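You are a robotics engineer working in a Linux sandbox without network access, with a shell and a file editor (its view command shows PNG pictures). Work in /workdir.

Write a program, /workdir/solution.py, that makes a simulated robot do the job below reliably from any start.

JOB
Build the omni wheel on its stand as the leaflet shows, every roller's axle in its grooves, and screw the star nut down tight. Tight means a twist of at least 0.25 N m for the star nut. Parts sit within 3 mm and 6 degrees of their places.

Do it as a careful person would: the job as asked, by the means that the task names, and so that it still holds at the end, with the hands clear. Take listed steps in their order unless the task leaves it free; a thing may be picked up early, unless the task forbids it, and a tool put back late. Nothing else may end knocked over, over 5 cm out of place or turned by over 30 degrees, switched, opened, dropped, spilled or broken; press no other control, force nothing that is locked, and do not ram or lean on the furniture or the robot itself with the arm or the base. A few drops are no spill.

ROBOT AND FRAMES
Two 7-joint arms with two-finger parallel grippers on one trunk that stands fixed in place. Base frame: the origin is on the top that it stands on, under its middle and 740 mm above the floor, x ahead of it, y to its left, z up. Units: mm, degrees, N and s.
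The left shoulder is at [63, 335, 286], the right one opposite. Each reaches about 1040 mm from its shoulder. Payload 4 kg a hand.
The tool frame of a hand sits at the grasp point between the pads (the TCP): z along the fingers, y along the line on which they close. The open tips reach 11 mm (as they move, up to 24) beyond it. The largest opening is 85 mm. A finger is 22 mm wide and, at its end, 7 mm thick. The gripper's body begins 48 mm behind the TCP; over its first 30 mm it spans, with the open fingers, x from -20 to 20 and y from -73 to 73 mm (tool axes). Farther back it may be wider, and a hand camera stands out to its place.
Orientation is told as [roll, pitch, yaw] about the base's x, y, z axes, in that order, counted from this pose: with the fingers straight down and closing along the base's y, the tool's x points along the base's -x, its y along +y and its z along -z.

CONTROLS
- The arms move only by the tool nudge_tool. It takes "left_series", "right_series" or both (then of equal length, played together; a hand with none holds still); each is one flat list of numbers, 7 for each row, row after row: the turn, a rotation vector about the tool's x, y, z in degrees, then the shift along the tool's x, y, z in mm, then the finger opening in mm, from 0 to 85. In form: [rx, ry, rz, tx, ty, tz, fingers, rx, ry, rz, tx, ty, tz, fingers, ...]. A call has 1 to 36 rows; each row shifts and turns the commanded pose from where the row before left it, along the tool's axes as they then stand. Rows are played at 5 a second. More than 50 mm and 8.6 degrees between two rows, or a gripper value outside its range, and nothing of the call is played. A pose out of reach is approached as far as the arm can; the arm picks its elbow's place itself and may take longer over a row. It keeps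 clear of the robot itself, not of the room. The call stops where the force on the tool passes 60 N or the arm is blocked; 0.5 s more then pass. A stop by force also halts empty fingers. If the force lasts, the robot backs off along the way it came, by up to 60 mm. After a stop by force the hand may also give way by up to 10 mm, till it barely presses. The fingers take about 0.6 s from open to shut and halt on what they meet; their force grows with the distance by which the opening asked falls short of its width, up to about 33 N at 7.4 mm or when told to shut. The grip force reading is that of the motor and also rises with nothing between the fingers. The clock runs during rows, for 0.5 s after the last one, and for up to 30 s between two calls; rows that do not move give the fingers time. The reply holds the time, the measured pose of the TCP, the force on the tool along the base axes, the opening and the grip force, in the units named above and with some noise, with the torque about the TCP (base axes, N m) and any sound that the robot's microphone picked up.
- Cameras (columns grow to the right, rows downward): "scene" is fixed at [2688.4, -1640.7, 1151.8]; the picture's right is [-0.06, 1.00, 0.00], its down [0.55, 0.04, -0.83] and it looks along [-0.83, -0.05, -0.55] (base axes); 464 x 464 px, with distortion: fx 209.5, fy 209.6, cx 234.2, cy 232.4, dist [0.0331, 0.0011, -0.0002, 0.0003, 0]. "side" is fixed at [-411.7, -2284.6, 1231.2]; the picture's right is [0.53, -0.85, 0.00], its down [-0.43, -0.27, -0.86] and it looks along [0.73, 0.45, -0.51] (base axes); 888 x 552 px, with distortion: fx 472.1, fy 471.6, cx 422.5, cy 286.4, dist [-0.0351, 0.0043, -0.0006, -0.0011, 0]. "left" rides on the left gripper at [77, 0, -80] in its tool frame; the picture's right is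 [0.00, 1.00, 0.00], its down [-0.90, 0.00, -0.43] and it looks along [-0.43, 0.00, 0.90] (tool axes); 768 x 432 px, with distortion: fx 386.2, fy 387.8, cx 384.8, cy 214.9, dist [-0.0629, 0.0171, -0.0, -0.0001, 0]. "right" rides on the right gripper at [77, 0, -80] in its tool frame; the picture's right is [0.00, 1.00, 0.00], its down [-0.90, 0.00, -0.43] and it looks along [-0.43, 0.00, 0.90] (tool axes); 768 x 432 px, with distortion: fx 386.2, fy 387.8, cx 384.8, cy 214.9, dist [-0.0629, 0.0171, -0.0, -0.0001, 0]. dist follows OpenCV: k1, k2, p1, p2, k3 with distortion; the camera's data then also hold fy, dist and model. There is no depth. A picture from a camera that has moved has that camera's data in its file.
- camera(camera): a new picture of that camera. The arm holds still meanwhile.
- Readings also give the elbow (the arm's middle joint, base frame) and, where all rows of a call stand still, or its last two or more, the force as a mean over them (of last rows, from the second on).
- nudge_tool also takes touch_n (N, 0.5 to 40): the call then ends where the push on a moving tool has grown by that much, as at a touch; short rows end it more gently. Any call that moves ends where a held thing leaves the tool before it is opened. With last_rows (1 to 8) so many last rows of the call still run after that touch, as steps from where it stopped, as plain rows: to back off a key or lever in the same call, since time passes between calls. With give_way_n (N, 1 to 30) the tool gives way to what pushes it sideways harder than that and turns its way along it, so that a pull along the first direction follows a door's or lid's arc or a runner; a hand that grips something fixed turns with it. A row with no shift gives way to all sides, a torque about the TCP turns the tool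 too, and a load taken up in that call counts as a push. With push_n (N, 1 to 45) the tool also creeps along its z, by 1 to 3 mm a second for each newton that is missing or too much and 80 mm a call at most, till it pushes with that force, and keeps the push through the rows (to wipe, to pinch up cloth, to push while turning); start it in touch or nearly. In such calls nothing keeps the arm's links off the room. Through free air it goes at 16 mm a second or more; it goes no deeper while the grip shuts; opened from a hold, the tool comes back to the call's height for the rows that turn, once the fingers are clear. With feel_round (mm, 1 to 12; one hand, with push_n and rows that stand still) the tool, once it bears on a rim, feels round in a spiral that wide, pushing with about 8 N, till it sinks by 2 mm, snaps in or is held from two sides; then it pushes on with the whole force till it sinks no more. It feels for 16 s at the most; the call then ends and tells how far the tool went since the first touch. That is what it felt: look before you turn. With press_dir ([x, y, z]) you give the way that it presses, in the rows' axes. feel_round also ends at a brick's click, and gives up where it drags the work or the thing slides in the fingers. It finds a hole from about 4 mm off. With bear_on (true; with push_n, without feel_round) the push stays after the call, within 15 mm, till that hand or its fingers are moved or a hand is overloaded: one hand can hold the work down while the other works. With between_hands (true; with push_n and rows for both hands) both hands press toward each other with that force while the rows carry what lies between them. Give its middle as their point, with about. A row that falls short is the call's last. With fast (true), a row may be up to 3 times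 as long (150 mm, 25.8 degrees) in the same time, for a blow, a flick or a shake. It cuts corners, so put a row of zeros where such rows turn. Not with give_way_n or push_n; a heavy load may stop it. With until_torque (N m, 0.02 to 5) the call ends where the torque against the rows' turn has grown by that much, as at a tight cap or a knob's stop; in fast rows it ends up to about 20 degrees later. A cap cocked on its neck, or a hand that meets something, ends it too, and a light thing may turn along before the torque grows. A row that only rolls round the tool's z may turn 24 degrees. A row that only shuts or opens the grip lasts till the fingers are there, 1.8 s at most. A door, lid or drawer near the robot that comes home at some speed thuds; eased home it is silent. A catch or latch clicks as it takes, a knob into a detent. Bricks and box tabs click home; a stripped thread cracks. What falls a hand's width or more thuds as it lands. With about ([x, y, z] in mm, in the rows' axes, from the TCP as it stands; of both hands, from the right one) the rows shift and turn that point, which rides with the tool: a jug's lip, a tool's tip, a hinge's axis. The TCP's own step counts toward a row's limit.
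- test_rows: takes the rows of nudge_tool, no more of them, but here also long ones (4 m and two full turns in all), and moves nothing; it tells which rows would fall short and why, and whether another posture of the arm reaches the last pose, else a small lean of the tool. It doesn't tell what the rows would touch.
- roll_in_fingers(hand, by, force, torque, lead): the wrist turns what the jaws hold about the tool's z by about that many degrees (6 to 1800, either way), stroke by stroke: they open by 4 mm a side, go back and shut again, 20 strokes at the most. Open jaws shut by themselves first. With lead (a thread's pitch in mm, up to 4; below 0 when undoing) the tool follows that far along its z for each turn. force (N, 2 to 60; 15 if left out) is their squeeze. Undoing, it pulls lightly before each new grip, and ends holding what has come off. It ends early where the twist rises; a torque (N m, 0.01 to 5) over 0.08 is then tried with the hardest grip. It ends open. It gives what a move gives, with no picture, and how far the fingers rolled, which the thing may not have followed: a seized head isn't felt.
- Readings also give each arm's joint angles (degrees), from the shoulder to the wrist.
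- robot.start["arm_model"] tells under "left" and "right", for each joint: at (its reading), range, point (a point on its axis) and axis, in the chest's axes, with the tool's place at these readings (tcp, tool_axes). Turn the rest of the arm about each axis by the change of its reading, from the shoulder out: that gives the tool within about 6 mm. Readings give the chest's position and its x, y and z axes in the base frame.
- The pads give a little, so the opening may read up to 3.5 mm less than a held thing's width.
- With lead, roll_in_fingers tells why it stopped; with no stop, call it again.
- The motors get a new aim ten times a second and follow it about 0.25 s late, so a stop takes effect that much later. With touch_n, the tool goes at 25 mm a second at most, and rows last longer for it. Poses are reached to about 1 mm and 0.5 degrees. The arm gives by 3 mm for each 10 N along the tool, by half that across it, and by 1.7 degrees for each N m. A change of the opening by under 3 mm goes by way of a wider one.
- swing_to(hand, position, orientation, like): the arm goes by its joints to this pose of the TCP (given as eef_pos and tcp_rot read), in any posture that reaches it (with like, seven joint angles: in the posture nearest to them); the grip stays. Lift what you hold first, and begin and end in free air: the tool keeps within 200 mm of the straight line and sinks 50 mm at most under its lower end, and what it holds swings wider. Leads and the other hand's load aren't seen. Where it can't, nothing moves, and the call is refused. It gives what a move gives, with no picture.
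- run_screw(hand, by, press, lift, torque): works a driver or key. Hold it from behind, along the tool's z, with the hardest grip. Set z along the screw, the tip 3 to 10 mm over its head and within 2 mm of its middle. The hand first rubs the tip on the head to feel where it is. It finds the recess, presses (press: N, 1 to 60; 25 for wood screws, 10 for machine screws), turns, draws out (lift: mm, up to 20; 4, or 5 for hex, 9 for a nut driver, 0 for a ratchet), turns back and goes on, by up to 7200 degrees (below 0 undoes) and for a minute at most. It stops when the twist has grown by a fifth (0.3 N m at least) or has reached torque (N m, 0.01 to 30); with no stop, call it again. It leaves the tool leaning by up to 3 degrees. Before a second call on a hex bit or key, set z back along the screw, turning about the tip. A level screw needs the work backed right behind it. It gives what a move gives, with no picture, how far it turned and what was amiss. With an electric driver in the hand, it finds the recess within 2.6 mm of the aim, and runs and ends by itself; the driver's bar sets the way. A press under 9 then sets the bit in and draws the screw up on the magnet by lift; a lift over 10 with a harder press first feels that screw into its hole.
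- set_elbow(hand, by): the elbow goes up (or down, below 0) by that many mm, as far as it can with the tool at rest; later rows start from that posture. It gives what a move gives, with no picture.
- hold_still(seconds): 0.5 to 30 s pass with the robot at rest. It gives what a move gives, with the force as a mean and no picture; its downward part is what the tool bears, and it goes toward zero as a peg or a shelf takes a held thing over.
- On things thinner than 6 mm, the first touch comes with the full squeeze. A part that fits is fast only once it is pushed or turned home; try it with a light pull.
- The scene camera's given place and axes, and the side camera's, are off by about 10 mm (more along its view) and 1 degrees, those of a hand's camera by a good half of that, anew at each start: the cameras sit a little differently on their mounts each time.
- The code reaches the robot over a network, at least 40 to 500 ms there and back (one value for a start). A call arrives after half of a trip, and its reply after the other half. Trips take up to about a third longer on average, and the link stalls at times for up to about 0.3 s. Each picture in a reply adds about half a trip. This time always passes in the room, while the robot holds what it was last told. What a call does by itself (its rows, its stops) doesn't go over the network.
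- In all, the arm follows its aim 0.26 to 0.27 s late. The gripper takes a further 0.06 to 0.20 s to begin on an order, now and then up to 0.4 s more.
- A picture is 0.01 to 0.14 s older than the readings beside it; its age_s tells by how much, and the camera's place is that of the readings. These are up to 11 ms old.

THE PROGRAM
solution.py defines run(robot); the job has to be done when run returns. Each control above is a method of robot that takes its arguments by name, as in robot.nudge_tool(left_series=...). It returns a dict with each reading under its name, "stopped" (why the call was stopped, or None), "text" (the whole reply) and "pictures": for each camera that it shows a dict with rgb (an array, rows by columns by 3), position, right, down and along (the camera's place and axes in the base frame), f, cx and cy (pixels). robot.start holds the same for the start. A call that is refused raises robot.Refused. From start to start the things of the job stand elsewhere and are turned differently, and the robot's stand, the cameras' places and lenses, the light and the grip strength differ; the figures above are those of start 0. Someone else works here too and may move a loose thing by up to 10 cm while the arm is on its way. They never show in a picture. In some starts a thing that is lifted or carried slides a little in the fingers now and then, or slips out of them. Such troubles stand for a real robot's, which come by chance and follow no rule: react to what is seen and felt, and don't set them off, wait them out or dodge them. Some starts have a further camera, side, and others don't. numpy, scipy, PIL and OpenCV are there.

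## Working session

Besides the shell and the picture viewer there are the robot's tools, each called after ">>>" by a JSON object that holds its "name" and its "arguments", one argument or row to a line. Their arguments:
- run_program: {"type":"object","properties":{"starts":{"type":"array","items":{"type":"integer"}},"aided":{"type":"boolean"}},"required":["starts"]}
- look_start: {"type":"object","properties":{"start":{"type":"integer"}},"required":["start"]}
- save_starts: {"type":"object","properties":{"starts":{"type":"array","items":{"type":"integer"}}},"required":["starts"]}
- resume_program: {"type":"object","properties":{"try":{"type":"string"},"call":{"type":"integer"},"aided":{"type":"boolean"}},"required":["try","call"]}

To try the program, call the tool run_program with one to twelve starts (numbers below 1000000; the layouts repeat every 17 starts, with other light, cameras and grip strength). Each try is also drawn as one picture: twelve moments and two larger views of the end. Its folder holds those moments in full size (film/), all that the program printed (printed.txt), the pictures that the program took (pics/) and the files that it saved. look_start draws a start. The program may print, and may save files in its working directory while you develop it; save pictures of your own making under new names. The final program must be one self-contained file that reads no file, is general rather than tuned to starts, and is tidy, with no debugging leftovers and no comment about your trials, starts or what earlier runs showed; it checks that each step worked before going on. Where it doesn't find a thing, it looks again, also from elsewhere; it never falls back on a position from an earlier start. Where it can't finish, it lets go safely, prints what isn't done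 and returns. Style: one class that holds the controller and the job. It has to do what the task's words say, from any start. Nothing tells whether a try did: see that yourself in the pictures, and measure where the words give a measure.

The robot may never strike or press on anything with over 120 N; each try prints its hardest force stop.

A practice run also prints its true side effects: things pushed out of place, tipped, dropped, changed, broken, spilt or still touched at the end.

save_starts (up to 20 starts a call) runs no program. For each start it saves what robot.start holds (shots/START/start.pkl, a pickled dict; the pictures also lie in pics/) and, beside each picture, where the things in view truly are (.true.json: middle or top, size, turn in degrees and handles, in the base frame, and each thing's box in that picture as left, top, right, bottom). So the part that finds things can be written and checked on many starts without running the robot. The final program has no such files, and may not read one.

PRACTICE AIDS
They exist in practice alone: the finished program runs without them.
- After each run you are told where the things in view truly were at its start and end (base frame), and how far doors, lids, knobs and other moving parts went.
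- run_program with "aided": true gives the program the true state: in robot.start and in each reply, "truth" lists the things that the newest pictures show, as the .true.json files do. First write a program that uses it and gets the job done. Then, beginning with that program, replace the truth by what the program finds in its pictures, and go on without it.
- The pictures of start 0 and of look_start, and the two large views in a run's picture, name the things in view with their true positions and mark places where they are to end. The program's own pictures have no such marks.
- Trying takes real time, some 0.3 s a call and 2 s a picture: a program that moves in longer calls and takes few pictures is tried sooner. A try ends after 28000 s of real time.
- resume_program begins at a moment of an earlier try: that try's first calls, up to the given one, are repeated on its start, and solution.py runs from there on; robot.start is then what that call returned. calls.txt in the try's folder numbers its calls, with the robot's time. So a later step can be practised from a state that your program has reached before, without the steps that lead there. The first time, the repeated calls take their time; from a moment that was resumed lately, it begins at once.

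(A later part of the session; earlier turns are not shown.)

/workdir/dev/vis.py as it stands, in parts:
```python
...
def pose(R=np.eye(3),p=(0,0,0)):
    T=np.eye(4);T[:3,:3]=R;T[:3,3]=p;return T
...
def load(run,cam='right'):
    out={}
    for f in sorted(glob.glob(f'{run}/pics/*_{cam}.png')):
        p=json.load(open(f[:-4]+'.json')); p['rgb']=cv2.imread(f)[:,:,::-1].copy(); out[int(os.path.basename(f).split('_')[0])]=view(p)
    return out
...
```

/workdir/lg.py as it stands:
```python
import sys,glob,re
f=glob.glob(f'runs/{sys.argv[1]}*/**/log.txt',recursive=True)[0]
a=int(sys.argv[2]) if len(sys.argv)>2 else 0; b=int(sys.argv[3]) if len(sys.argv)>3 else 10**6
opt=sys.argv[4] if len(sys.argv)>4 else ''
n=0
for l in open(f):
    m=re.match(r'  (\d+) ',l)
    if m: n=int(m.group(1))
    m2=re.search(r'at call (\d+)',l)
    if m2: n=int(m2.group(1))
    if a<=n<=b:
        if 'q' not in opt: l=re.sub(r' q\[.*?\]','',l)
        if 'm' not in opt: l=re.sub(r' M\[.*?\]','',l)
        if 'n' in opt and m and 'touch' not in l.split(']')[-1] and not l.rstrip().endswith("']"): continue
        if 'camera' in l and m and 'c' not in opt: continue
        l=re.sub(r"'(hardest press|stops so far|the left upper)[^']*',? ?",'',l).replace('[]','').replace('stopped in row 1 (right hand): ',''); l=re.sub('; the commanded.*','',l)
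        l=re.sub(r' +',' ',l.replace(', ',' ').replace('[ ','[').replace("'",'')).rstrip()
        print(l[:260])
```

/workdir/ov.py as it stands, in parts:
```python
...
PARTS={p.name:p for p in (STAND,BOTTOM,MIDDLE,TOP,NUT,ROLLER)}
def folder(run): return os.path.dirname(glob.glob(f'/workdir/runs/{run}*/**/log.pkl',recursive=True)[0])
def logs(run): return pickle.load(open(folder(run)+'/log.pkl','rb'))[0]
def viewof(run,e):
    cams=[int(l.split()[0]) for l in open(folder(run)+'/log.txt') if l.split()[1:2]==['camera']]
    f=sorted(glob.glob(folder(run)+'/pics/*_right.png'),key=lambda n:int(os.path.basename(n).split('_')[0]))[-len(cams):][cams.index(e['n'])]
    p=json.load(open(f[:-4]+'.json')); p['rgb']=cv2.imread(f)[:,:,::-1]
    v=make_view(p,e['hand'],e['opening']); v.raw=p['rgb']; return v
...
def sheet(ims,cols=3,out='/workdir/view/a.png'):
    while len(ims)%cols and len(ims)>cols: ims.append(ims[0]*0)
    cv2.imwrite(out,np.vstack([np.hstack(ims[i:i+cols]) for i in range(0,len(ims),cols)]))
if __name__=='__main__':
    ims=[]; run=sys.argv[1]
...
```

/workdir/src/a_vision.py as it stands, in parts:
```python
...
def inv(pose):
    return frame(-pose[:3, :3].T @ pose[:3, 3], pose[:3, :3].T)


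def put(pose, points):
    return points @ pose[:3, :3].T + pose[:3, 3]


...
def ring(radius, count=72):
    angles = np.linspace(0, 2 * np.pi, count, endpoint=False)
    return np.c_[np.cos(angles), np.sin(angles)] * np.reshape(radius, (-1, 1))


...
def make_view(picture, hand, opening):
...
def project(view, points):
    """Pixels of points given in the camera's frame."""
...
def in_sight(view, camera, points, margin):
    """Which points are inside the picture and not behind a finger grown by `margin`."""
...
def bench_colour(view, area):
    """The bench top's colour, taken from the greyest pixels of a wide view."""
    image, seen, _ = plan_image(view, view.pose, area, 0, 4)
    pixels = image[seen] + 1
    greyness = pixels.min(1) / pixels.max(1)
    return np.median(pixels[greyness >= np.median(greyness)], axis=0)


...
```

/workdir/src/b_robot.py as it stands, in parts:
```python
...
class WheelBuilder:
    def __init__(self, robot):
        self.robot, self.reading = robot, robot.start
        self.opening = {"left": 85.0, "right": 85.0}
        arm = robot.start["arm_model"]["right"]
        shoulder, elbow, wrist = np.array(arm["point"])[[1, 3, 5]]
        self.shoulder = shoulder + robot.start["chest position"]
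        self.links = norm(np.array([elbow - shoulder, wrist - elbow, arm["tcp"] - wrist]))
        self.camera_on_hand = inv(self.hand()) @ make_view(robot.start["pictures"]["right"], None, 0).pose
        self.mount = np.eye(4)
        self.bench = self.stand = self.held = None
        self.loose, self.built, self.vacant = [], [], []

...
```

>>> {"name": "run_program", "arguments": {
  "starts": [18,19,21,22,24,25,27,30]
}}

```text
start 18: the program ran to its end; ended at 865 s after 376 calls; force stops 0; side effects: none; picture: runs/013_start18/film.png
truly, at the start (base frame, mm): wheel stand middle [513.0, -94.0, 69.0], turned -164.0 degrees; rubber roller middle [210.0, -123.0, 29.0], turned -4.0 degrees; rubber roller middle [206.0, -183.0, 29.0], turned -4.0 degrees; rubber roller middle [202.0, -243.0, 29.0], turned -4.0 degrees; rubber roller middle [199.0, -303.0, 29.0], turned -4.0 degrees; rubber roller middle [312.0, -129.0, 29.0], turned -4.0 degrees; rubber roller middle [308.0, -189.0, 29.0], turned -4.0 degrees; rubber roller middle [304.0, -249.0, 29.0], turned -4.0 degrees; rubber roller middle [301.0, -309.0, 29.0], turned -4.0 degrees; wheel plate middle [492.0, -312.0, 9.0], turned 25.0 degrees; wheel plate middle [679.0, -307.0, 28.0], turned -39.0 degrees; wheel plate middle [891.0, -242.0, 22.0], turned -115.0 degrees; star nut middle [702.0, -29.0, 14.0], turned -91.0 degrees; omni wheel leaflet middle [436.0, 124.0, 133.0], turned 5.0 degrees; omni wheel parts board middle [255.0, -215.0, 16.0], turned -4.0 degrees; omni wheel parts board middle [770.0, -188.0, 5.0], turned 0.0 degrees
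truly, at the end (base frame, mm): wheel stand middle [513.0, -94.0, 69.0], turned -164.0 degrees; rubber roller middle [535.0, -54.0, 92.0], turned 151.0 degrees; rubber roller middle [473.0, -71.0, 92.0], turned -119.0 degrees; rubber roller middle [491.0, -134.0, 92.0], turned -29.0 degrees; rubber roller middle [553.0, -116.0, 92.0], turned 61.0 degrees; rubber roller middle [557.0, -81.0, 56.0], turned -74.0 degrees; rubber roller middle [500.0, -49.0, 56.0], turned -164.0 degrees; rubber roller middle [469.0, -107.0, 56.0], turned -74.0 degrees; rubber roller middle [526.0, -138.0, 56.0], turned 16.0 degrees; wheel plate middle [513.0, -93.0, 51.0], turned 16.0 degrees; wheel plate middle [513.0, -94.0, 78.0], turned -74.0 degrees; wheel plate middle [513.0, -93.0, 108.0], turned -165.0 degrees; star nut middle [702.0, -29.0, 14.0], turned -91.0 degrees; omni wheel parts board middle [770.0, -188.0, 5.0], turned 0.0 degrees; omni wheel leaflet middle [436.0, 124.0, 133.0], turned 5.0 degrees; terminal plug middle [732.0, -6.0, -166.0], turned 90.0 degrees
Stopped because no star nut was found. Not done: putting the star nut on, tightening the star nut.
calls 376 real 1316 cpu 59

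start 19: the program ran to its end; ended at 914 s after 379 calls; force stops 0; side effects: none; picture: runs/013_start19/film.png
truly, at the start (base frame, mm): wheel stand middle [522.0, -105.0, 69.0], turned 3.0 degrees; rubber roller middle [193.0, -118.0, 29.0], turned 2.0 degrees; rubber roller middle [195.0, -178.0, 29.0], turned 2.0 degrees; rubber roller middle [198.0, -238.0, 29.0], turned 2.0 degrees; rubber roller middle [200.0, -298.0, 29.0], turned 2.0 degrees; rubber roller middle [295.0, -114.0, 29.0], turned 2.0 degrees; rubber roller middle [297.0, -174.0, 29.0], turned 2.0 degrees; rubber roller middle [299.0, -234.0, 29.0], turned 2.0 degrees; rubber roller middle [302.0, -294.0, 29.0], turned 2.0 degrees; wheel plate middle [490.0, -274.0, 9.0], turned -146.0 degrees; wheel plate middle [689.0, -136.0, 28.0], turned -8.0 degrees; wheel plate middle [865.0, -330.0, 22.0], turned -85.0 degrees; star nut middle [643.0, -324.0, 20.0], turned 48.0 degrees; omni wheel leaflet middle [526.0, 132.0, 133.0], turned -14.0 degrees; omni wheel parts board middle [247.0, -205.0, 16.0], turned 2.0 degrees
truly, at the end (base frame, mm): wheel stand middle [523.0, -106.0, 69.0], turned 3.0 degrees; rubber roller middle [553.0, -71.0, 92.0], turned 138.0 degrees; rubber roller middle [488.0, -74.0, 92.0], turned -132.0 degrees; rubber roller middle [492.0, -140.0, 92.0], turned -42.0 degrees; rubber roller middle [557.0, -136.0, 92.0], turned 48.0 degrees; rubber roller middle [477.0, -108.0, 56.0], turned -87.0 degrees; rubber roller middle [568.0, -103.0, 56.0], turned 93.0 degrees; rubber roller middle [520.0, -60.0, 56.0], turned -177.0 degrees; rubber roller middle [525.0, -151.0, 56.0], turned 3.0 degrees; wheel plate middle [523.0, -106.0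, 51.0], turned -177.0 degrees; wheel plate middle [523.0, -105.0, 78.0], turned -87.0 degrees; wheel plate middle [523.0, -105.0, 108.0], turned 3.0 degrees; star nut middle [523.0, -106.0, 129.0], turned -28.0 degrees; omni wheel leaflet middle [526.0, 132.0, 133.0], turned -14.0 degrees; omni wheel parts board middle [761.0, -213.0, 5.0], turned -2.0 degrees; omni wheel parts board middle [249.0, -205.0, 16.0], turned 2.0 degrees
calls 379 real 2241 cpu 51

start 21: the program ran to its end; ended at 1188 s after 493 calls; force stops 0; side effects: none; picture: runs/013_start21/film.png
truly, at the start (base frame, mm): wheel stand middle [491.0, -139.0, 69.0], turned 0.0 degrees; rubber roller middle [208.0, -93.0, 29.0], turned -1.0 degrees; rubber roller middle [207.0, -153.0, 29.0], turned -1.0 degrees; rubber roller middle [205.0, -213.0, 29.0], turned -1.0 degrees; rubber roller middle [204.0, -273.0, 29.0], turned -1.0 degrees; rubber roller middle [310.0, -96.0, 29.0], turned -1.0 degrees; rubber roller middle [309.0, -156.0, 29.0], turned -1.0 degrees; rubber roller middle [307.0, -216.0, 29.0], turned -1.0 degrees; rubber roller middle [306.0, -276.0, 29.0], turned -1.0 degrees; wheel plate middle [677.0, -313.0, 19.0], turned 101.0 degrees; wheel plate middle [739.0, -121.0, 28.0], turned -56.0 degrees; wheel plate middle [954.0, -123.0, 22.0], turned -165.0 degrees; star nut middle [973.0, -276.0, 12.0], turned 125.0 degrees; omni wheel leaflet middle [420.0, 119.0, 133.0], turned -10.0 degrees; omni wheel parts board middle [814.0, -178.0, 5.0], turned -1.0 degrees
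truly, at the end (base frame, mm): wheel stand middle [491.0, -139.0, 69.0], turned 0.0 degrees; rubber roller middle [524.0, -107.0, 92.0], turned 136.0 degrees; rubber roller middle [459.0, -107.0, 92.0], turned -135.0 degrees; rubber roller middle [459.0, -172.0, 92.0], turned -45.0 degrees; rubber roller middle [524.0, -172.0, 92.0], turned 45.0 degrees; rubber roller middle [491.0, -94.0, 56.0], turned 0.0 degrees; rubber roller middle [492.0, -185.0, 56.0], turned 0.0 degrees; rubber roller middle [445.0, -140.0, 56.0], turned -90.0 degrees; rubber roller middle [538.0, -139.0, 56.0], turned 90.0 degrees; wheel plate middle [491.0, -140.0, 51.0], turned -90.0 degrees; wheel plate middle [491.0, -139.0, 78.0], turned 0.0 degrees; wheel plate middle [491.0, -139.0, 108.0], turned -90.0 degrees; star nut middle [491.0, -139.0, 129.0], turned 167.0 degrees; omni wheel leaflet middle [420.0, 119.0, 133.0], turned -10.0 degrees; omni wheel parts board middle [260.0, -184.0, 16.0], turned -2.0 degrees; omni wheel parts board middle [814.0, -178.0, 5.0], turned -1.0 degrees
calls 493 real 2587 cpu 85

start 22: the program ran to its end; ended at 1264 s after 544 calls; force stops 0; side effects: none; picture: runs/013_start22/film.png
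truly, at the start (base frame, mm): wheel stand middle [511.0, -254.0, 69.0], turned 163.0 degrees; rubber roller middle [188.0, -127.0, 29.0], turned 9.0 degrees; rubber roller middle [198.0, -186.0, 29.0], turned 9.0 degrees; rubber roller middle [207.0, -245.0, 29.0], turned 9.0 degrees; rubber roller middle [217.0, -304.0, 29.0], turned 9.0 degrees; rubber roller middle [289.0, -110.0, 29.0], turned 9.0 degrees; rubber roller middle [298.0, -169.0, 29.0], turned 9.0 degrees; rubber roller middle [308.0, -229.0, 29.0], turned 9.0 degrees; rubber roller middle [318.0, -288.0, 29.0], turned 9.0 degrees; wheel plate middle [689.0, -333.0, 19.0], turned 91.0 degrees; wheel plate middle [705.0, -124.0, 28.0], turned -5.0 degrees; wheel plate middle [883.0, -155.0, 22.0], turned 82.0 degrees; star nut middle [816.0, -20.0, 10.0], turned 50.0 degrees; omni wheel leaflet middle [518.0, 85.0, 133.0], turned 2.0 degrees; omni wheel parts board middle [781.0, -197.0, 5.0], turned 1.0 degrees; omni wheel parts board middle [253.0, -207.0, 16.0], turned 9.0 degrees
truly, at the end (base frame, mm): wheel stand middle [511.0, -254.0, 69.0], turned 163.0 degrees; rubber roller middle [551.0, -232.0, 92.0], turned 119.0 degrees; rubber roller middle [488.0, -214.0, 92.0], turned -151.0 degrees; rubber roller middle [533.0, -295.0, 92.0], turned 29.0 degrees; rubber roller middle [470.0, -276.0, 92.0], turned 119.0 degrees; rubber roller middle [555.0, -267.0, 56.0], turned 74.0 degrees; rubber roller middle [524.0, -211.0, 56.0], turned 164.0 degrees; rubber roller middle [467.0, -241.0, 56.0], turned -106.0 degrees; rubber roller middle [498.0, -299.0, 56.0], turned -17.0 degrees; wheel plate middle [511.0, -254.0, 51.0], turned -106.0 degrees; wheel plate middle [510.0, -254.0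, 78.0], turned -16.0 degrees; wheel plate middle [511.0, -254.0, 108.0], turned 164.0 degrees; star nut middle [511.0, -254.0, 129.0], turned 102.0 degrees; omni wheel parts board middle [258.0, -206.0, 16.0], turned 9.0 degrees; omni wheel leaflet middle [518.0, 85.0, 133.0], turned 2.0 degrees; omni wheel parts board middle [781.0, -197.0, 5.0], turned 1.0 degrees
truly, parts that move: brown mailer left lid wing turns from 90 (shut) to 0 (open) degrees: 0 at the start, 0 to 0 on the way, 0 at the end
calls 543 real 2605 cpu 115

start 24: the program ran to its end; ended at 1338 s after 575 calls; force stops 0; side effects: none; picture: runs/013_start24/film.png
truly, at the start (base frame, mm): wheel stand middle [491.0, -84.0, 69.0], turned 176.0 degrees; rubber roller middle [230.0, -128.0, 29.0], turned -7.0 degrees; rubber roller middle [223.0, -188.0, 29.0], turned -7.0 degrees; rubber roller middle [215.0, -247.0, 29.0], turned -7.0 degrees; rubber roller middle [331.0, -141.0, 29.0], turned -7.0 degrees; rubber roller middle [324.0, -201.0, 29.0], turned -7.0 degrees; rubber roller middle [316.0, -260.0, 29.0], turned -7.0 degrees; rubber roller middle [309.0, -320.0, 29.0], turned -7.0 degrees; wheel plate middle [505.0, -312.0, 9.0], turned -83.0 degrees; wheel plate middle [749.0, -89.0, 28.0], turned 17.0 degrees; wheel plate middle [704.0, -280.0, 22.0], turned 148.0 degrees; star nut middle [883.0, -288.0, 20.0], turned 36.0 degrees; omni wheel leaflet middle [470.0, 149.0, 133.0], turned 9.0 degrees; omni wheel parts board middle [269.0, -223.0, 16.0], turned -7.0 degrees
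truly, at the end (base frame, mm): wheel stand middle [491.0, -84.0, 69.0], turned 176.0 degrees; rubber roller middle [460.0, -51.0, 92.0], turned -138.0 degrees; rubber roller middle [457.0, -115.0, 92.0], turned -48.0 degrees; rubber roller middle [522.0, -118.0, 92.0], turned 41.0 degrees; rubber roller middle [525.0, -54.0, 92.0], turned 132.0 degrees; rubber roller middle [492.0, -38.0, 56.0], turned -3.0 degrees; rubber roller middle [445.0, -82.0, 56.0], turned -93.0 degrees; rubber roller middle [488.0, -130.0, 56.0], turned -3.0 degrees; rubber roller middle [537.0, -87.0, 56.0], turned 87.0 degrees; wheel plate middle [491.0, -84.0, 51.0], turned -3.0 degrees; wheel plate middle [491.0, -84.0, 78.0], turned 87.0 degrees; wheel plate middle [491.0, -84.0, 108.0], turned 177.0 degrees; star nut middle [491.0, -84.0, 129.0], turned 53.0 degrees; omni wheel leaflet middle [470.0, 149.0, 133.0], turned 9.0 degrees; omni wheel parts board middle [268.0, -223.0, 16.0], turned -7.0 degrees; omni wheel parts board middle [780.0, -185.0, 5.0], turned -5.0 degrees
truly, parts that move: brown mailer left inner wall turns from 90 (shut) to 0 (open) degrees: 0 at the start, 0 to 0 on the way, 0 at the end; brown mailer left outer wall turns from 90 (shut) to 0 (open) degrees: -0 at the start, -0 to -0 on the way, -0 at the end
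calls 570 real 2822 cpu 61

start 25: the program ran to its end; ended at 1004 s after 420 calls; force stops 0; side effects: none; picture: runs/013_start25/film.png
truly, at the start (base frame, mm): wheel stand middle [499.0, -92.0, 69.0], turned 98.0 degrees; rubber roller middle [211.0, -135.0, 29.0], turned 1.0 degrees; rubber roller middle [212.0, -195.0, 29.0], turned 1.0 degrees; rubber roller middle [213.0, -255.0, 29.0], turned 1.0 degrees; rubber roller middle [214.0, -315.0, 29.0], turned 1.0 degrees; rubber roller middle [313.0, -133.0, 29.0], turned 1.0 degrees; rubber roller middle [314.0, -193.0, 29.0], turned 1.0 degrees; rubber roller middle [315.0, -253.0, 29.0], turned 1.0 degrees; rubber roller middle [316.0, -313.0, 29.0], turned 1.0 degrees; wheel plate middle [610.0, -296.0, 17.0], turned -85.0 degrees; wheel plate middle [745.0, -90.0, 28.0], turned 142.0 degrees; wheel plate middle [922.0, -85.0, 22.0], turned -79.0 degrees; star nut middle [751.0, -310.0, 20.0], turned -48.0 degrees; omni wheel leaflet middle [473.0, 137.0, 133.0], turned 3.0 degrees; omni wheel parts board middle [774.0, -178.0, 5.0], turned -2.0 degrees; omni wheel parts board middle [263.0, -223.0, 16.0], turned 1.0 degrees
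truly, at the end (base frame, mm): wheel stand middle [499.0, -92.0, 69.0], turned 98.0 degrees; rubber roller middle [506.0, -137.0, 56.0], turned 8.0 degrees; rubber roller middle [526.0, -55.0, 92.0], turned 143.0 degrees; rubber roller middle [471.0, -128.0, 92.0], turned -37.0 degrees; rubber roller middle [535.0, -119.0, 92.0], turned 53.0 degrees; rubber roller middle [545.0, -86.0, 56.0], turned -82.0 degrees; rubber roller middle [462.0, -64.0, 92.0], turned -127.0 degrees; rubber roller middle [493.0, -47.0, 56.0], turned -172.0 degrees; rubber roller middle [453.0, -98.0, 56.0], turned -82.0 degrees; wheel plate middle [499.0, -92.0, 51.0], turned -82.0 degrees; wheel plate middle [499.0, -91.0, 78.0], turned 98.0 degrees; wheel plate middle [499.0, -92.0, 108.0], turned 8.0 degrees; star nut middle [499.0, -92.0, 129.0], turned -88.0 degrees; omni wheel leaflet middle [473.0, 137.0, 133.0], turned 3.0 degrees; omni wheel parts board middle [264.0, -223.0, 16.0], turned 0.0 degrees; omni wheel parts board middle [774.0, -178.0, 5.0], turned -2.0 degrees
calls 420 real 2313 cpu 70

start 27: the program ran to its end; ended at 856 s after 431 calls; force stops 0; side effects: none; picture: runs/013_start27/film.png
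truly, at the start (base frame, mm): wheel stand middle [508.0, -276.0, 69.0], turned 147.0 degrees; rubber roller middle [225.0, -109.0, 29.0], turned -11.0 degrees; rubber roller middle [214.0, -168.0, 29.0], turned -11.0 degrees; rubber roller middle [203.0, -227.0, 29.0], turned -11.0 degrees; rubber roller middle [191.0, -286.0, 29.0], turned -11.0 degrees; rubber roller middle [325.0, -129.0, 29.0], turned -11.0 degrees; rubber roller middle [314.0, -188.0, 29.0], turned -11.0 degrees; rubber roller middle [303.0, -246.0, 29.0], turned -11.0 degrees; rubber roller middle [291.0, -305.0, 29.0], turned -11.0 degrees; wheel plate middle [701.0, -239.0, 19.0], turned 7.0 degrees; wheel plate middle [693.0, -90.0, 28.0], turned -3.0 degrees; wheel plate middle [922.0, -120.0, 21.0], turned 138.0 degrees; star nut middle [834.0, -296.0, 20.0], turned 41.0 degrees; omni wheel leaflet middle [526.0, 148.0, 133.0], turned 3.0 degrees; omni wheel parts board middle [258.0, -207.0, 16.0], turned -11.0 degrees
truly, at the end (base frame, mm): wheel stand middle [509.0, -268.0, 69.0], turned 143.0 degrees; rubber roller middle [503.0, -223.0, 92.0], turned -173.0 degrees; rubber roller middle [463.0, -273.0, 92.0], turned -84.0 degrees; rubber roller middle [513.0, -314.0, 92.0], turned 6.0 degrees; rubber roller middle [554.0, -264.0, 92.0], turned 97.0 degrees; rubber roller middle [480.0, -304.0, 56.0], turned -39.0 degrees; rubber roller middle [473.0, -239.0, 56.0], turned -129.0 degrees; rubber roller middle [537.0, -233.0, 56.0], turned 141.0 degrees; rubber roller middle [545.0, -297.0, 56.0], turned 51.0 degrees; wheel plate middle [509.0, -268.0, 51.0], turned 141.0 degrees; wheel plate middle [509.0, -268.0, 78.0], turned -39.0 degrees; wheel plate middle [509.0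, -268.0, 108.0], turned -128.0 degrees; star nut middle [834.0, -296.0, 20.0], turned 41.0 degrees; omni wheel leaflet middle [526.0, 148.0, 133.0], turned 3.0 degrees; omni wheel parts board middle [259.0, -207.0, 16.0], turned -11.0 degrees; omni wheel parts board middle [772.0, -161.0, 5.0], turned 3.0 degrees
truly, parts that move: brown mailer left inner wall turns from 90 (shut) to 0 (open) degrees: 0 at the start, 0 to 0 on the way, 0 at the end; brown mailer left lid wing turns from 90 (shut) to 0 (open) degrees: 0 at the start, 0 to 0 on the way, 0 at the end
Stopped because no star nut was found. Not done: putting the star nut on, tightening the star nut.
calls 431 real 1387 cpu 62

start 30: the program ran to its end; ended at 1075 s after 447 calls; force stops 0; side effects: none; picture: runs/013_start30/film.png
truly, at the start (base frame, mm): wheel stand middle [506.0, -213.0, 69.0], turned -71.0 degrees; rubber roller middle [202.0, -112.0, 29.0], turned 3.0 degrees; rubber roller middle [205.0, -172.0, 29.0], turned 3.0 degrees; rubber roller middle [209.0, -231.0, 29.0], turned 3.0 degrees; rubber roller middle [212.0, -291.0, 29.0], turned 3.0 degrees; rubber roller middle [304.0, -106.0, 29.0], turned 3.0 degrees; rubber roller middle [307.0, -166.0, 29.0], turned 3.0 degrees; rubber roller middle [311.0, -226.0, 29.0], turned 3.0 degrees; rubber roller middle [314.0, -286.0, 29.0], turned 3.0 degrees; wheel plate middle [738.0, -284.0, 19.0], turned 179.0 degrees; wheel plate middle [691.0, -121.0, 28.0], turned 172.0 degrees; wheel plate middle [890.0, -73.0, 21.0], turned -57.0 degrees; star nut middle [900.0, -282.0, 20.0], turned -66.0 degrees; omni wheel leaflet middle [409.0, 143.0, 133.0], turned 15.0 degrees; omni wheel parts board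 middle [773.0, -219.0, 5.0], turned -3.0 degrees; omni wheel parts board middle [258.0, -198.0, 16.0], turned 3.0 degrees
truly, at the end (base frame, mm): wheel stand middle [506.0, -213.0, 69.0], turned -71.0 degrees; rubber roller middle [521.0, -258.0, 56.0], turned 20.0 degrees; rubber roller middle [464.0, -193.0, 92.0], turned -116.0 degrees; rubber roller middle [486.0, -255.0, 92.0], turned -26.0 degrees; rubber roller middle [547.0, -233.0, 92.0], turned 64.0 degrees; rubber roller middle [463.0, -229.0, 56.0], turned 109.0 degrees; rubber roller middle [550.0, -198.0, 56.0], turned 110.0 degrees; rubber roller middle [526.0, -171.0, 92.0], turned 154.0 degrees; rubber roller middle [490.0, -170.0, 56.0], turned -160.0 degrees; wheel plate middle [506.0, -214.0, 51.0], turned -160.0 degrees; wheel plate middle [505.0, -213.0, 78.0], turned 109.0 degrees; wheel plate middle [506.0, -213.0, 108.0], turned 19.0 degrees; star nut middle [506.0, -213.0, 129.0], turned -137.0 degrees; omni wheel leaflet middle [409.0, 143.0, 133.0], turned 15.0 degrees; omni wheel parts board middle [262.0, -199.0, 16.0], turned 3.0 degrees; omni wheel parts board middle [773.0, -219.0, 5.0], turned -3.0 degrees
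truly, parts that move: brown mailer left inner wall turns from 90 (shut) to 0 (open) degrees: 0 at the start, 0 to 0 on the way, 0 at the end
calls 447 real 2369 cpu 70
```

```bash
cd /workdir; python3 sm.py 013 | cut -c1-170
```

```text
== 013_start18 press 
1  nudge1 [428.6 -334.8 318.0] F[-0.2 -0.4 0.1] [121 -41 78 97 40 93 135] 
294 lay_roller white  nudge3 [207.3 -234.2 225.5] F[-0.3 -0.5 -1.1] [88 22 32 120 12 81 -154] 
!! Unfinished no star nut was found (call 375)
== 013_start19 press 
50 thread_on  np.flo nudge2 [522.3 -110.4 67.9] F[0.3 -1.5 0.5]  it sank and bears again or is held from two sides
363 tighten_nut  nudge16 [522.0 -104.6 154.4] F[-5.5 -1.4 3.4] [50 40 42 87 -29 64 -59] 
369 tighten_nut  roll_0 [522.7 -105.9 152.5] F[0.8 -0.6 -1.0] [54 42 49 88 -35 65 -174] ['fingers rolled: 840.0' 'strokes: 6']
371 tighten_nut  roll_0 [522.0 -105.3 151.1] F[0.3 0.0 -0.3] [54 43 49 87 -34 66 -175] ['fingers rolled: 720.0' 'strokes: 5']
375 tighten_nut  roll_0 [522.7 -105.6 150.2] F[0.6 0.3 0.3]  the twist at the wrist rose to the torque asked for ['fingers rolled: 423.0' 'strokes: 5' 'stopped: the twis
376 tighten_nut  roll_0 [522.6 -105.5 149.9] F[-0.4 -0.6 0.3]  the twist at the wrist rose to the torque asked for ['fingers rolled: 0.0' 'strokes: 2' 'stopped: the twist
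== 013_start21 press 
1  nudge1 [493.6 -531.8 276.2] F[-1.0 0.5 -0.3] [0 28 40 82 -18 77 -139] 
380 lay_roller white  swing0 [284.7 -54.2 228.2] F[0.3 -0.1 0.2]  stopped (right hand): the held thing left the tool
!! Mishap the roller slipped (call 380)
!! touch_roller -> None (call 386)
485 tighten_nut  nudge16 [491.5 -139.6 154.4] F[0.2 -1.5 3.7] [49 34 39 96 -25 58 -31] 
487 tighten_nut  roll_0 [491.6 -139.4 150.4] F[0.2 0.2 -0.6] [62 44 65 97 -43 67 -176] ['fingers rolled: 880.0' 'strokes: 6']
488 tighten_nut  roll_0 [491.0 -139.2 149.9] F[0.3 0.3 0.6] [62 45 66 97 -44 69 -175] ['fingers rolled: 720.0' 'strokes: 5']
489 tighten_nut  roll_0 [491.4 -139.3 148.9] F[-0.3 -0.1 0.2]  the twist at the wrist rose to the torque asked for ['fingers rolled: 394.0' 'strokes: 5' 'stopped: the twi
490 tighten_nut  roll_0 [491.2 -139.4 148.6] F[-0.1 0.5 0.1]  the twist at the wrist rose to the torque asked for ['fingers rolled: 1.0' 'strokes: 2' 'stopped: the twist 
== 013_start22 press 
1  nudge2 [402.1 -365.9 345.8] F[-0.2 0.2 -0.1] [110 -36 75 96 34 94 144] 
grasp -> False
345 grasp roller  nudge1 [220.6 -310.9 44.7] F[-0.9 0.4 -0.6] [-74 56 -31 137 -9 32 153] 
349 lay_roller white  nudge3 [222.9 -374.7 225.4] F[0.0 -0.6 -0.6] [-88 26 -39 123 -14 77 152] 
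!! Refused swing_to it found no way there; nothing moved {'hand': 'right', 'position': [470.05190215396834, -276.0063377440525, 225.0], 'orientation':
353 lay_roller white  nudge2 [469.6 -275.9 133.0] F[0.1 -0.2 -0.2] [-35 47 -68 105 46 62 160] 
417 survey   nudge5 [427.3 -177.3 108.7] F[-0.2 -0.4 0.4] [66 27 31 134 63 12 -118] 
529 tighten_nut  nudge16 [510.8 -254.6 156.4] F[1.3 -0.4 3.0] [36 33 40 98 -24 58 -34] 
531 tighten_nut  roll_0 [511.3 -254.3 152.0] F[-0.7 0.0 0.5] [45 39 58 99 -37 63 -173] ['fingers rolled: 870.0' 'strokes: 6']
534 tighten_nut  roll_0 [510.4 -254.5 151.2] F[-0.2 -0.8 -0.9] [44 38 55 100 -36 61 -174] ['fingers rolled: 720.0' 'strokes: 5']
536 tighten_nut  roll_0 [510.3 -254.4 150.8] F[-0.6 -0.6 -0.1]  the twist at the wrist rose to the torque asked for ['fingers rolled: 397.0' 'strokes: 5' 'stopped: the tw
540 tighten_nut  roll_0 [511.1 -254.5 151.3] F[0.4 -0.1 -0.1]  the twist at the wrist rose to the torque asked for ['fingers rolled: 1.0' 'strokes: 2' 'stopped: the twist
== 013_start24 press 
1  nudge2 [424.0 -413.7 342.9] F[-0.1 -0.3 0.8] [42 15 71 92 -14 83 -150] 
!! Refused swing_to it found no way there; nothing moved {'hand': 'right', 'position': [490.57589589186347, -77.94038246955306, 225.0], 'orientation':
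38 thread_on  np.flo nudge22 [494.4 -131.9 224.4] F[0.3 0.6 -0.6] [10 60 -63 55 49 117 175] ['right hand out of reach approached as far as the arm can: row 18 (row 18: jo
!! Mishap the arm was stopped on its way (call 38)
!! see_on_stand -> None (call 49)
!! Refused swing_to it found no way there; nothing moved {'hand': 'right', 'position': [490.5033595543074, -78.63847591835203, 225.0], 'orientation': 
77 thread_on  np.flo nudge22 [492.7 -129.5 223.8] F[0.8 0.3 -1.1] [10 60 -65 56 50 118 175] ['right hand out of reach approached as far as the arm can: row 19 (row 19: jo
!! Mishap the arm was stopped on its way (call 77)
!! see_on_stand -> None (call 88)
!! Refused swing_to it found no way there; nothing moved {'hand': 'right', 'position': [490.5619490829328, -77.90307804012393, 225.0], 'orientation': 
113 thread_on  np.flo nudge22 [494.7 -132.9 223.5] F[0.3 0.8 -1.1] [10 60 -63 55 49 117 175] ['right hand out of reach approached as far as the arm can: row 18 (row 18: j
!! Mishap the arm was stopped on its way (call 113)
!! see_on_stand -> None (call 126)
!! Refused swing_to it found no way there; nothing moved {'hand': 'right', 'position': [490.51017720455104, -77.75891735950454, 225.0], 'orientation':
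152 thread_on  np.flo nudge22 [492.1 -130.2 224.1] F[0.2 0.7 -1.5] [10 60 -65 56 50 117 176] ['right hand out of reach approached as far as the arm can: row 19 (row 19: j
!! Mishap the arm was stopped on its way (call 152)
!! see_on_stand -> None (call 165)
!! Refused swing_to it found no way there; nothing moved {'hand': 'right', 'position': [490.5254190112229, -78.01333148104413, 225.0], 'orientation': 
192 thread_on  np.flo nudge22 [498.7 -205.8 226.9] F[-1.0 2.1 0.1]  the held thing left the tool
!! Mishap the orange plate slipped (call 192)
!! see_on_stand -> None (call 201)
557 tighten_nut  nudge16 [491.0 -84.4 156.3] F[0.3 1.3 4.9] [53 37 39 91 -26 61 -42] 
561 tighten_nut  roll_0 [490.0 -84.0 154.4] F[0.7 -0.2 -0.4] [60 41 52 91 -35 65 -174] ['fingers rolled: 860.0' 'strokes: 6']
562 tighten_nut  roll_0 [491.2 -84.2 152.3] F[-0.2 -0.7 -0.3] [59 40 49 92 -33 63 -175] ['fingers rolled: 720.0' 'strokes: 5']
565 tighten_nut  roll_0 [490.9 -84.1 151.5] F[0.6 -0.1 0.3]  the twist at the wrist rose to the torque asked for ['fingers rolled: 423.0' 'strokes: 5' 'stopped: the twis
== 013_start25 press 
412 tighten_nut  nudge16 [498.7 -91.8 156.1] F[-3.5 -0.4 3.7] [53 38 41 90 -27 63 -56] 
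414 tighten_nut  roll_0 [498.7 -91.6 154.3] F[-0.4 -0.4 0.0] [57 40 49 91 -32 64 -172] ['fingers rolled: 840.0' 'strokes: 6']
415 tighten_nut  roll_0 [499.0 -91.8 153.4] F[0.0 -0.3 0.6] [56 40 46 90 -31 63 -173] ['fingers rolled: 720.0' 'strokes: 5']
416 tighten_nut  roll_0 [498.9 -91.5 151.8] F[0.5 -0.6 -0.3]  the twist at the wrist rose to the torque asked for ['fingers rolled: 423.0' 'strokes: 5' 'stopped: the twis
417 tighten_nut  roll_0 [498.6 -91.5 151.5] F[0.5 0.4 0.4]  the twist at the wrist rose to the torque asked for ['fingers rolled: 1.0' 'strokes: 2' 'stopped: the twist 
== 013_start27 press 
1  nudge2 [375.4 -392.9 326.2] F[0.2 0.8 -0.6] [105 -42 67 102 39 96 140] 
399 survey   nudge6 [426.9 -294.7 117.1] F[-12.9 -12.0 2.9]  
!! Unfinished no star nut was found (call 430)
== 013_start30 press 
grasp -> False
363 lay_roller white  nudge3 [208.8 -233.0 221.4] F[0.3 0.6 -0.4] [92 16 31 124 15 76 -155] 
433 tighten_nut  nudge16 [506.8 -214.3 156.7] F[5.6 -1.9 4.3] [42 34 42 98 -26 58 -32] 
438 tighten_nut  roll_0 [506.2 -213.5 154.4] F[0.1 -0.4 0.5] [49 38 56 99 -37 62 -173] ['fingers rolled: 870.0' 'strokes: 6']
442 tighten_nut  roll_0 [505.8 -213.5 152.4] F[-0.1 0.5 -0.2] [48 39 54 98 -35 63 -175] ['fingers rolled: 720.0' 'strokes: 5']
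443 tighten_nut  roll_0 [506.0 -213.4 150.5] F[0.4 0.0 -0.4]  the twist at the wrist rose to the torque asked for ['fingers rolled: 398.0' 'strokes: 5' 'stopped: the twis
444 tighten_nut  roll_0 [506.3 -213.5 150.5] F[0.4 0.0 0.8]  the twist at the wrist rose to the torque asked for ['fingers rolled: 1.0' 'strokes: 2' 'stopped: the twist 
```

```bash
cd /workdir && for s in 18 27 22; do echo == $s; grep -E "fit star nut|^(survey|fetch \['star)" runs/013_start$s/log.txt | cut -c1-110 | head -32; done; python3 lg.py 013_start27 393 402 | cut -c1-150
```

```text
== 18
survey [''] at call 16
    fit star nut [703.5 -28.5  -1.2] h30.6 t7.2 d[ 5.2 -0.1 -8.2][-4.2 -5.9  0.4] s0.58
fetch ['star nut', ''] at call 330
survey ['', ''] at call 330
    fit star nut [705.4 -29.8  -0.7] h30.5 t8.2 d[ 4.9 -0.3 -7.7][-5.2 -6.4  0.2] s0.60
    fit star nut [703.5 -28.4   2.3] h27.9 t2.9 d[ 0.   3.  -4.7][ 2.6  1.2 -2.1] s0.60
    fit star nut [549.5 -70.8   7.3] h0.2 t1.7 d[-0.5 -1.8  0.3][0.8 1.5 0.1] s0.70
    fit star nut [701.5 -29.2   5.7] h25.0 t10.3 d[-2.2  0.3  3.3][-4.7  8.7 -2.9] s0.32
survey ['', ''] at call 345
    fit star nut [702.9 -30.8   6.4] h30.3 t7.5 d[ 1.2 -1.6 -0.6][-6.6 -3.6  0.1] s0.64
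    fit star nut [525.1 -36.9   4.9] h-0.1 t1.7 d[ 0.1  0.1 -2.1][-1.5 -0.8 -0.1] s0.89
    fit star nut [702.6 -28.8   7.4] h27.6 t3.2 d[-1.1  0.8  0.4][ 0.8  3.1 -2.4] s0.58
    fit star nut [703.3 -28.2   0.5] h30.4 t4.5 d[ 1.3  2.6 -5.8][ 6.7 -1.   0.1] s0.38
survey ['', ''] at call 360
    fit star nut [703.4 -27.   -0.7] h28.3 t8.9 d[ 6.5  4.3 -7.7][ 6.7 -5.8 -1.4] s0.64
    fit star nut [533.8  38.8  14.5] h46.8 t5.7 d[-4.8 -8.   7.5][-5.2  2.4  4.9] s0.55
    fit star nut [704.3 -25.4  -0.2] h28.1 t11.9 d[ 2.7  6.1 -7.2][10.1 -6.3 -1.3] s0.65
    fit star nut [360.7  76.2   6.2] h11.3 t8.4 d[ 2.1 -3.3 -0.8][-7.8 -3.1 -1. ] s0.60
    fit star nut [702.3 -22.6  -4.6] h29.5 t12.5 d[-0.9  2.6 -4.9][1.2 1.1 1.2] s0.40
== 27
survey [''] at call 15
    fit star nut [ 318.5 -243.4    1.1] h3.4 t6.5 d[-5.5  0.6 -5.9][4.9 4.3 3.2] s0.56
    fit star nut [ 328.8 -124.4    4.5] h10.6 t7.3 d[ 0.4  2.6 -2.5][ 7.3  0.1 -1.4] s0.77
survey ['', ''] at call 345
fetch ['star nut', ''] at call 379
    fit star nut [ 332.2 -119.8   -2.2] h15.2 t12.5 d[ 4.2  3.  -7.1][4.5 4.2 4. ] s0.13
survey ['', ''] at call 385
    fit star nut [ 438.2 -291.4    5.9] h0.7 t1.7 d[ 0.2 -0.4 -1.1][-1.4 -0.9  0.7] s0.88
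    fit star nut [ 557.6 -287.9    8.8] h-3.6 t0.7 d[-0.4 -0.9  1.8][-0.7 -0.2 -3.6] s0.69
    fit star nut [ 528.5 -234.    11.1] h56.0 t6.0 d[ 0.  -1.8  4.1][4.3 4.2 1.9] s0.65
    fit star nut [ 470.2 -257.     6.1] h6.5 t1.3 d[-2.  -0.6 -0.9][-0.2 -1.2 -5.6] s0.76
    fit star nut [ 437.8 -292.7   -1. ] h-2.8 t1.7 d[-0.6 -1.1 -6.9][-0.  -0.  -3.6] s0.12
    fit star nut [ 516.5 -184.5    4.3] h44.8 t4.0 d[-0.8  0.  -2.7][-0.3  4.  -3.2] s0.88
    fit star nut [ 506.8 -188.3   -0.4] h52.4 t6.6 d[-9.2  4.2 -5.3][-5.9 -6.6  7.3] s0.32
survey ['', ''] at call 406
survey ['', ''] at call 416
    fit star nut [ 564.7 -263.1    9.4] h4.6 t0.3 d[-0.2  0.9  2.4][-0.3  0.1 -1.4] s0.79
    fit star nut [ 507.6 -207.6    7.6] h28.2 t0.4 d[ 1.1 -1.3  0.6][ 0.4 -0.1 -1.8] s0.72
    fit star nut [ 507.6 -207.6    7.6] h28.2 t0.4 d[0. 0. 0.][0. 0. 0.] s0.00
== 22
survey [''] at call 15
    fit star nut [815.6 -20.2  -1.2] h50.2 t1.6 d[ 2.5  1.4 -8.2][1.5 0.7 2.2] s0.90
survey ['', ''] at call 391
fetch ['star nut', ''] at call 496
    fit star nut [814.9 -20.4  -0.8] h48.0 t5.8 d[-0.6  0.4  0.4][-0.5  5.1 -2.4] s0.74
    fit star nut [772.5  -4.   98.4] h48.1 t1.0 d[ 2.  -0.7  1. ][ 0.  -5.9  0.1] s0.79
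    fit star nut [ 510.7 -255.   152.5] h132.7 t0.7 d[-0.   0.2 -0.1][ 0.4  0.1 -0.1] s0.67
    fit star nut [ 510.9 -254.3  129. ] h72.6 t3.0 d[-0.1 -0.4  1. ][-1.2 -2.7 -0.1] s0.79
    fit star nut [ 513.2 -251.3  115.5] h76.0 t4.8 d[ 3.4 -1.7 -4.8][3.  3.8 2.8] s0.29
    fit star nut [ 511.  -254.4  119.5] h100.7 t0.9 d[-0.3 -0.4 -0.7][-0.5 -0.7  7.5] s0.90
 393 swing0 t777.6 [235.9 -209.6 335.5] [0.2 25.0 -180.0] F[0.8 0.0 0.6] w85.1
 394 nudge4 t779.1 [236.0 -209.6 335.5] [-0.3 25.2 179.8] F[-1.1 -0.4 0.0] w85.1
 fit star nut [470.2 -257. 6.1] h6.5 t1.3 d[-2. -0.6 -0.9][-0.2 -1.2 -5.6] s0.76
 396 swing0 t784.9 [382.8 -385.2 225.1] [-1.4 0.8 60.7] F[0.9 0.4 -0.4] w85.1
 397 nudge6 t786.7 [384.1 -383.5 119.3] [-1.4 0.8 60.7] F[0.2 0.3 0.3] w58.1
 399 nudge6 t788.7 [426.9 -294.7 117.1] [-1.0 1.8 59.5] F[-12.9 -12.0 2.9] w58.1
 fit star nut [437.8 -292.7 -1. ] h-2.8 t1.7 d[-0.6 -1.1 -6.9][-0. -0. -3.6] s0.12
 fit star nut [516.5 -184.5 4.3] h44.8 t4.0 d[-0.8 0. -2.7][-0.3 4. -3.2] s0.88
 401 nudge3 t792.2 [431.7 -287.7 225.0] [-1.7 0.7 60.7] F[0.4 -0.1 0.0] w58.1
 402 swing0 t803.0 [493.1 -72.2 224.7] [-3.1 -2.5 -75.3] F[-1.2 0.8 1.1] w58.1
```

```bash
cd /workdir && cat > pic.py <<'E'
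"""pic.py run n... [rRUN n...] -> view/a.png raw pictures at camera calls"""
from ov import *
def picfile(run,n):
    cams=[int(l.split()[0]) for l in open(folder(run)+'/log.txt') if l.split()[1:2]==['camera']]
    return sorted(glob.glob(folder(run)+'/pics/*_right.png'),key=lambda n:int(os.path.basename(n).split('_')[0]))[-len(cams):][cams.index(n)]
def cams(run): return [int(l.split()[0]) for l in open(folder(run)+'/log.txt') if l.split()[1:2]==['camera']]
def states(run): return {k:pickle.loads(v) for k,v in pickle.load(open(folder(run)+'/log.pkl','rb'))[1].items()}
def rawview(run,n,coh,opening=85):
    f=picfile(run,n); p=json.load(open(f[:-4]+'.json')); p['rgb']=cv2.imread(f)[:,:,::-1]
    v=make_view(p,None,opening); v.hand=v.pose@inv(coh); v.raw=p['rgb']; v.n=n; return v
if __name__=='__main__':
    run=sys.argv[1]; ims=[]
    for a in sys.argv[2:]:
        if a.startswith('r'): run=a[1:]; continue
        n=min(c for c in cams(run) if c>=int(a)); im=cv2.imread(picfile(run,n)); s=float(os.environ.get('S',1))
        im=cv2.resize(im,None,fx=s,fy=s,interpolation=cv2.INTER_AREA); cv2.putText(im,f"{run} {n}",(4,14),0,.5,(0,255,0),1); ims.append(im)
    sheet(ims,2)
E
grep -n "camera" runs/013_start27/log.txt | head -8 | cut -c1-30 | tr '\n' ' '; python3 pic.py 013_start27 20 r013_start18 20 r013_start22 24 r013_start24 20
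```

```text
6:  5 camera  16:  8 camera  21:  11 camera  27:  15 camera  34:  19 camera  45:  22 camera  52:  25 camera  67:  28 camera  
```

View /workdir/view/a.png

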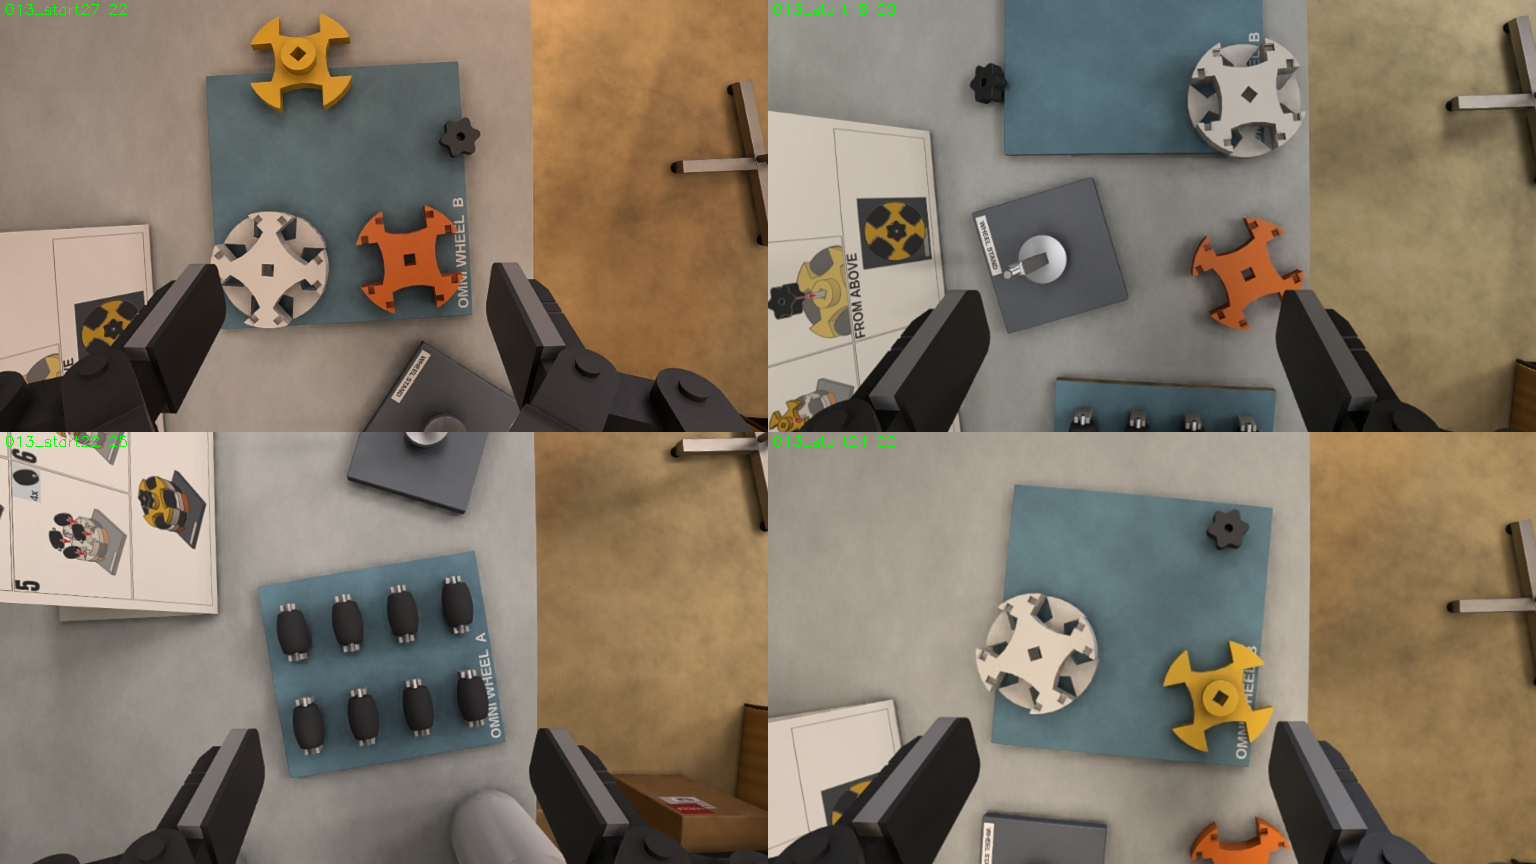

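```bash
cd /workdir && cat > dev/o5.py <<'E'
import sys; sys.path.insert(0,'/workdir')
from pic import *
import re
np.set_printoptions(precision=2,suppress=True)
NUTS={18:(702,-29,14),19:(643,-324,20),21:(973,-276,12),22:(816,-20,10),24:(883,-288,20),25:(751,-310,20),27:(834,-296,20),30:(900,-282,20)}
for s,p in NUTS.items():
    run=f'013_start{s}'; S=states(run); st=S[sorted(S)[3]]; c=cams(run)[4:7]; print(s,'bench',st['bench'].round())
    for n in c:
        v=rawview(run,n,st['camera_on_hand']); cam=v.pose@st['mount']
        q=np.array(p,float)+np.c_[ring(11,24),np.full(24,8)]; q=q[in_sight(v,cam,q,1)]
        if len(q)>12:
            cc,rr=np.round(project(v,put(inv(cam),q))).astype(int).T; print('   nut',n,np.median((v.image[rr,cc]+1)/st['bench'],0), 'local bench',bench_colour(v,((100,1080),(-440,80))).round())
    ro=[i for i in st['loose'] if i['part']=='roller']
    q=np.array([i['pose'][:3,3] for i in ro]); cc,rr=np.round(project(v,put(inv(cam),q))).astype(int).T; print('   rollers',len(ro),((v.image[rr,cc]+1)/st['bench']).max(1))
E
python3 dev/o5.py
```

```text
18 bench [119. 117. 111.]
   nut 20 [0.29 0.29 0.3 ] local bench [129. 127. 121.]
   nut 23 [0.31 0.31 0.33] local bench [151. 149. 142.]
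   rollers 8 [0.34 0.35 0.36 0.3  0.33 0.38 0.29 0.37]
19 bench [154. 151. 138.]
   nut 19 [0.43 0.43 0.45] local bench [150. 148. 135.]
   nut 22 [0.34 0.33 0.34] local bench [149. 146. 133.]
   rollers 8 [0.3  0.28 0.28 0.28 0.25 0.26 0.31 0.31]
21 bench [172. 158. 145.]
   nut 22 [0.47 0.48 0.54] local bench [174. 160. 146.]
   rollers 8 [0.3  0.31 0.27 0.29 0.29 0.27 0.31 0.32]
22 bench [153. 146. 139.]
   nut 22 [0.31 0.3  0.32] local bench [139. 133. 126.]
   rollers 8 [0.33 0.31 0.31 0.29 0.34 0.35 0.31 0.3 ]
24 bench [151. 142. 130.]
   nut 22 [0.47 0.46 0.48] local bench [168. 159. 146.]
   rollers 8 [0.34 0.33 0.31 0.32 0.34 0.35 0.31 0.36]
25 bench [161. 157. 148.]
   nut 19 [0.42 0.42 0.44] local bench [155. 151. 142.]
   nut 22 [0.48 0.47 0.49] local bench [185. 176. 164.]
   rollers 8 [0.36 0.34 0.33 0.38 0.4  0.39 0.35 0.36]
27 bench [ 99. 105. 103.]
   nut 22 [0.66 0.54 0.51] local bench [ 91. 100.  99.]
   rollers 8 [0.48 0.47 0.46 0.48 0.42 0.45 0.5  0.42]
30 bench [171. 169. 153.]
   nut 23 [0.39 0.38 0.4 ] local bench [160. 159. 143.]
   rollers 8 [0.28 0.29 0.28 0.27 0.25 0.29 0.25 0.3 ]
```

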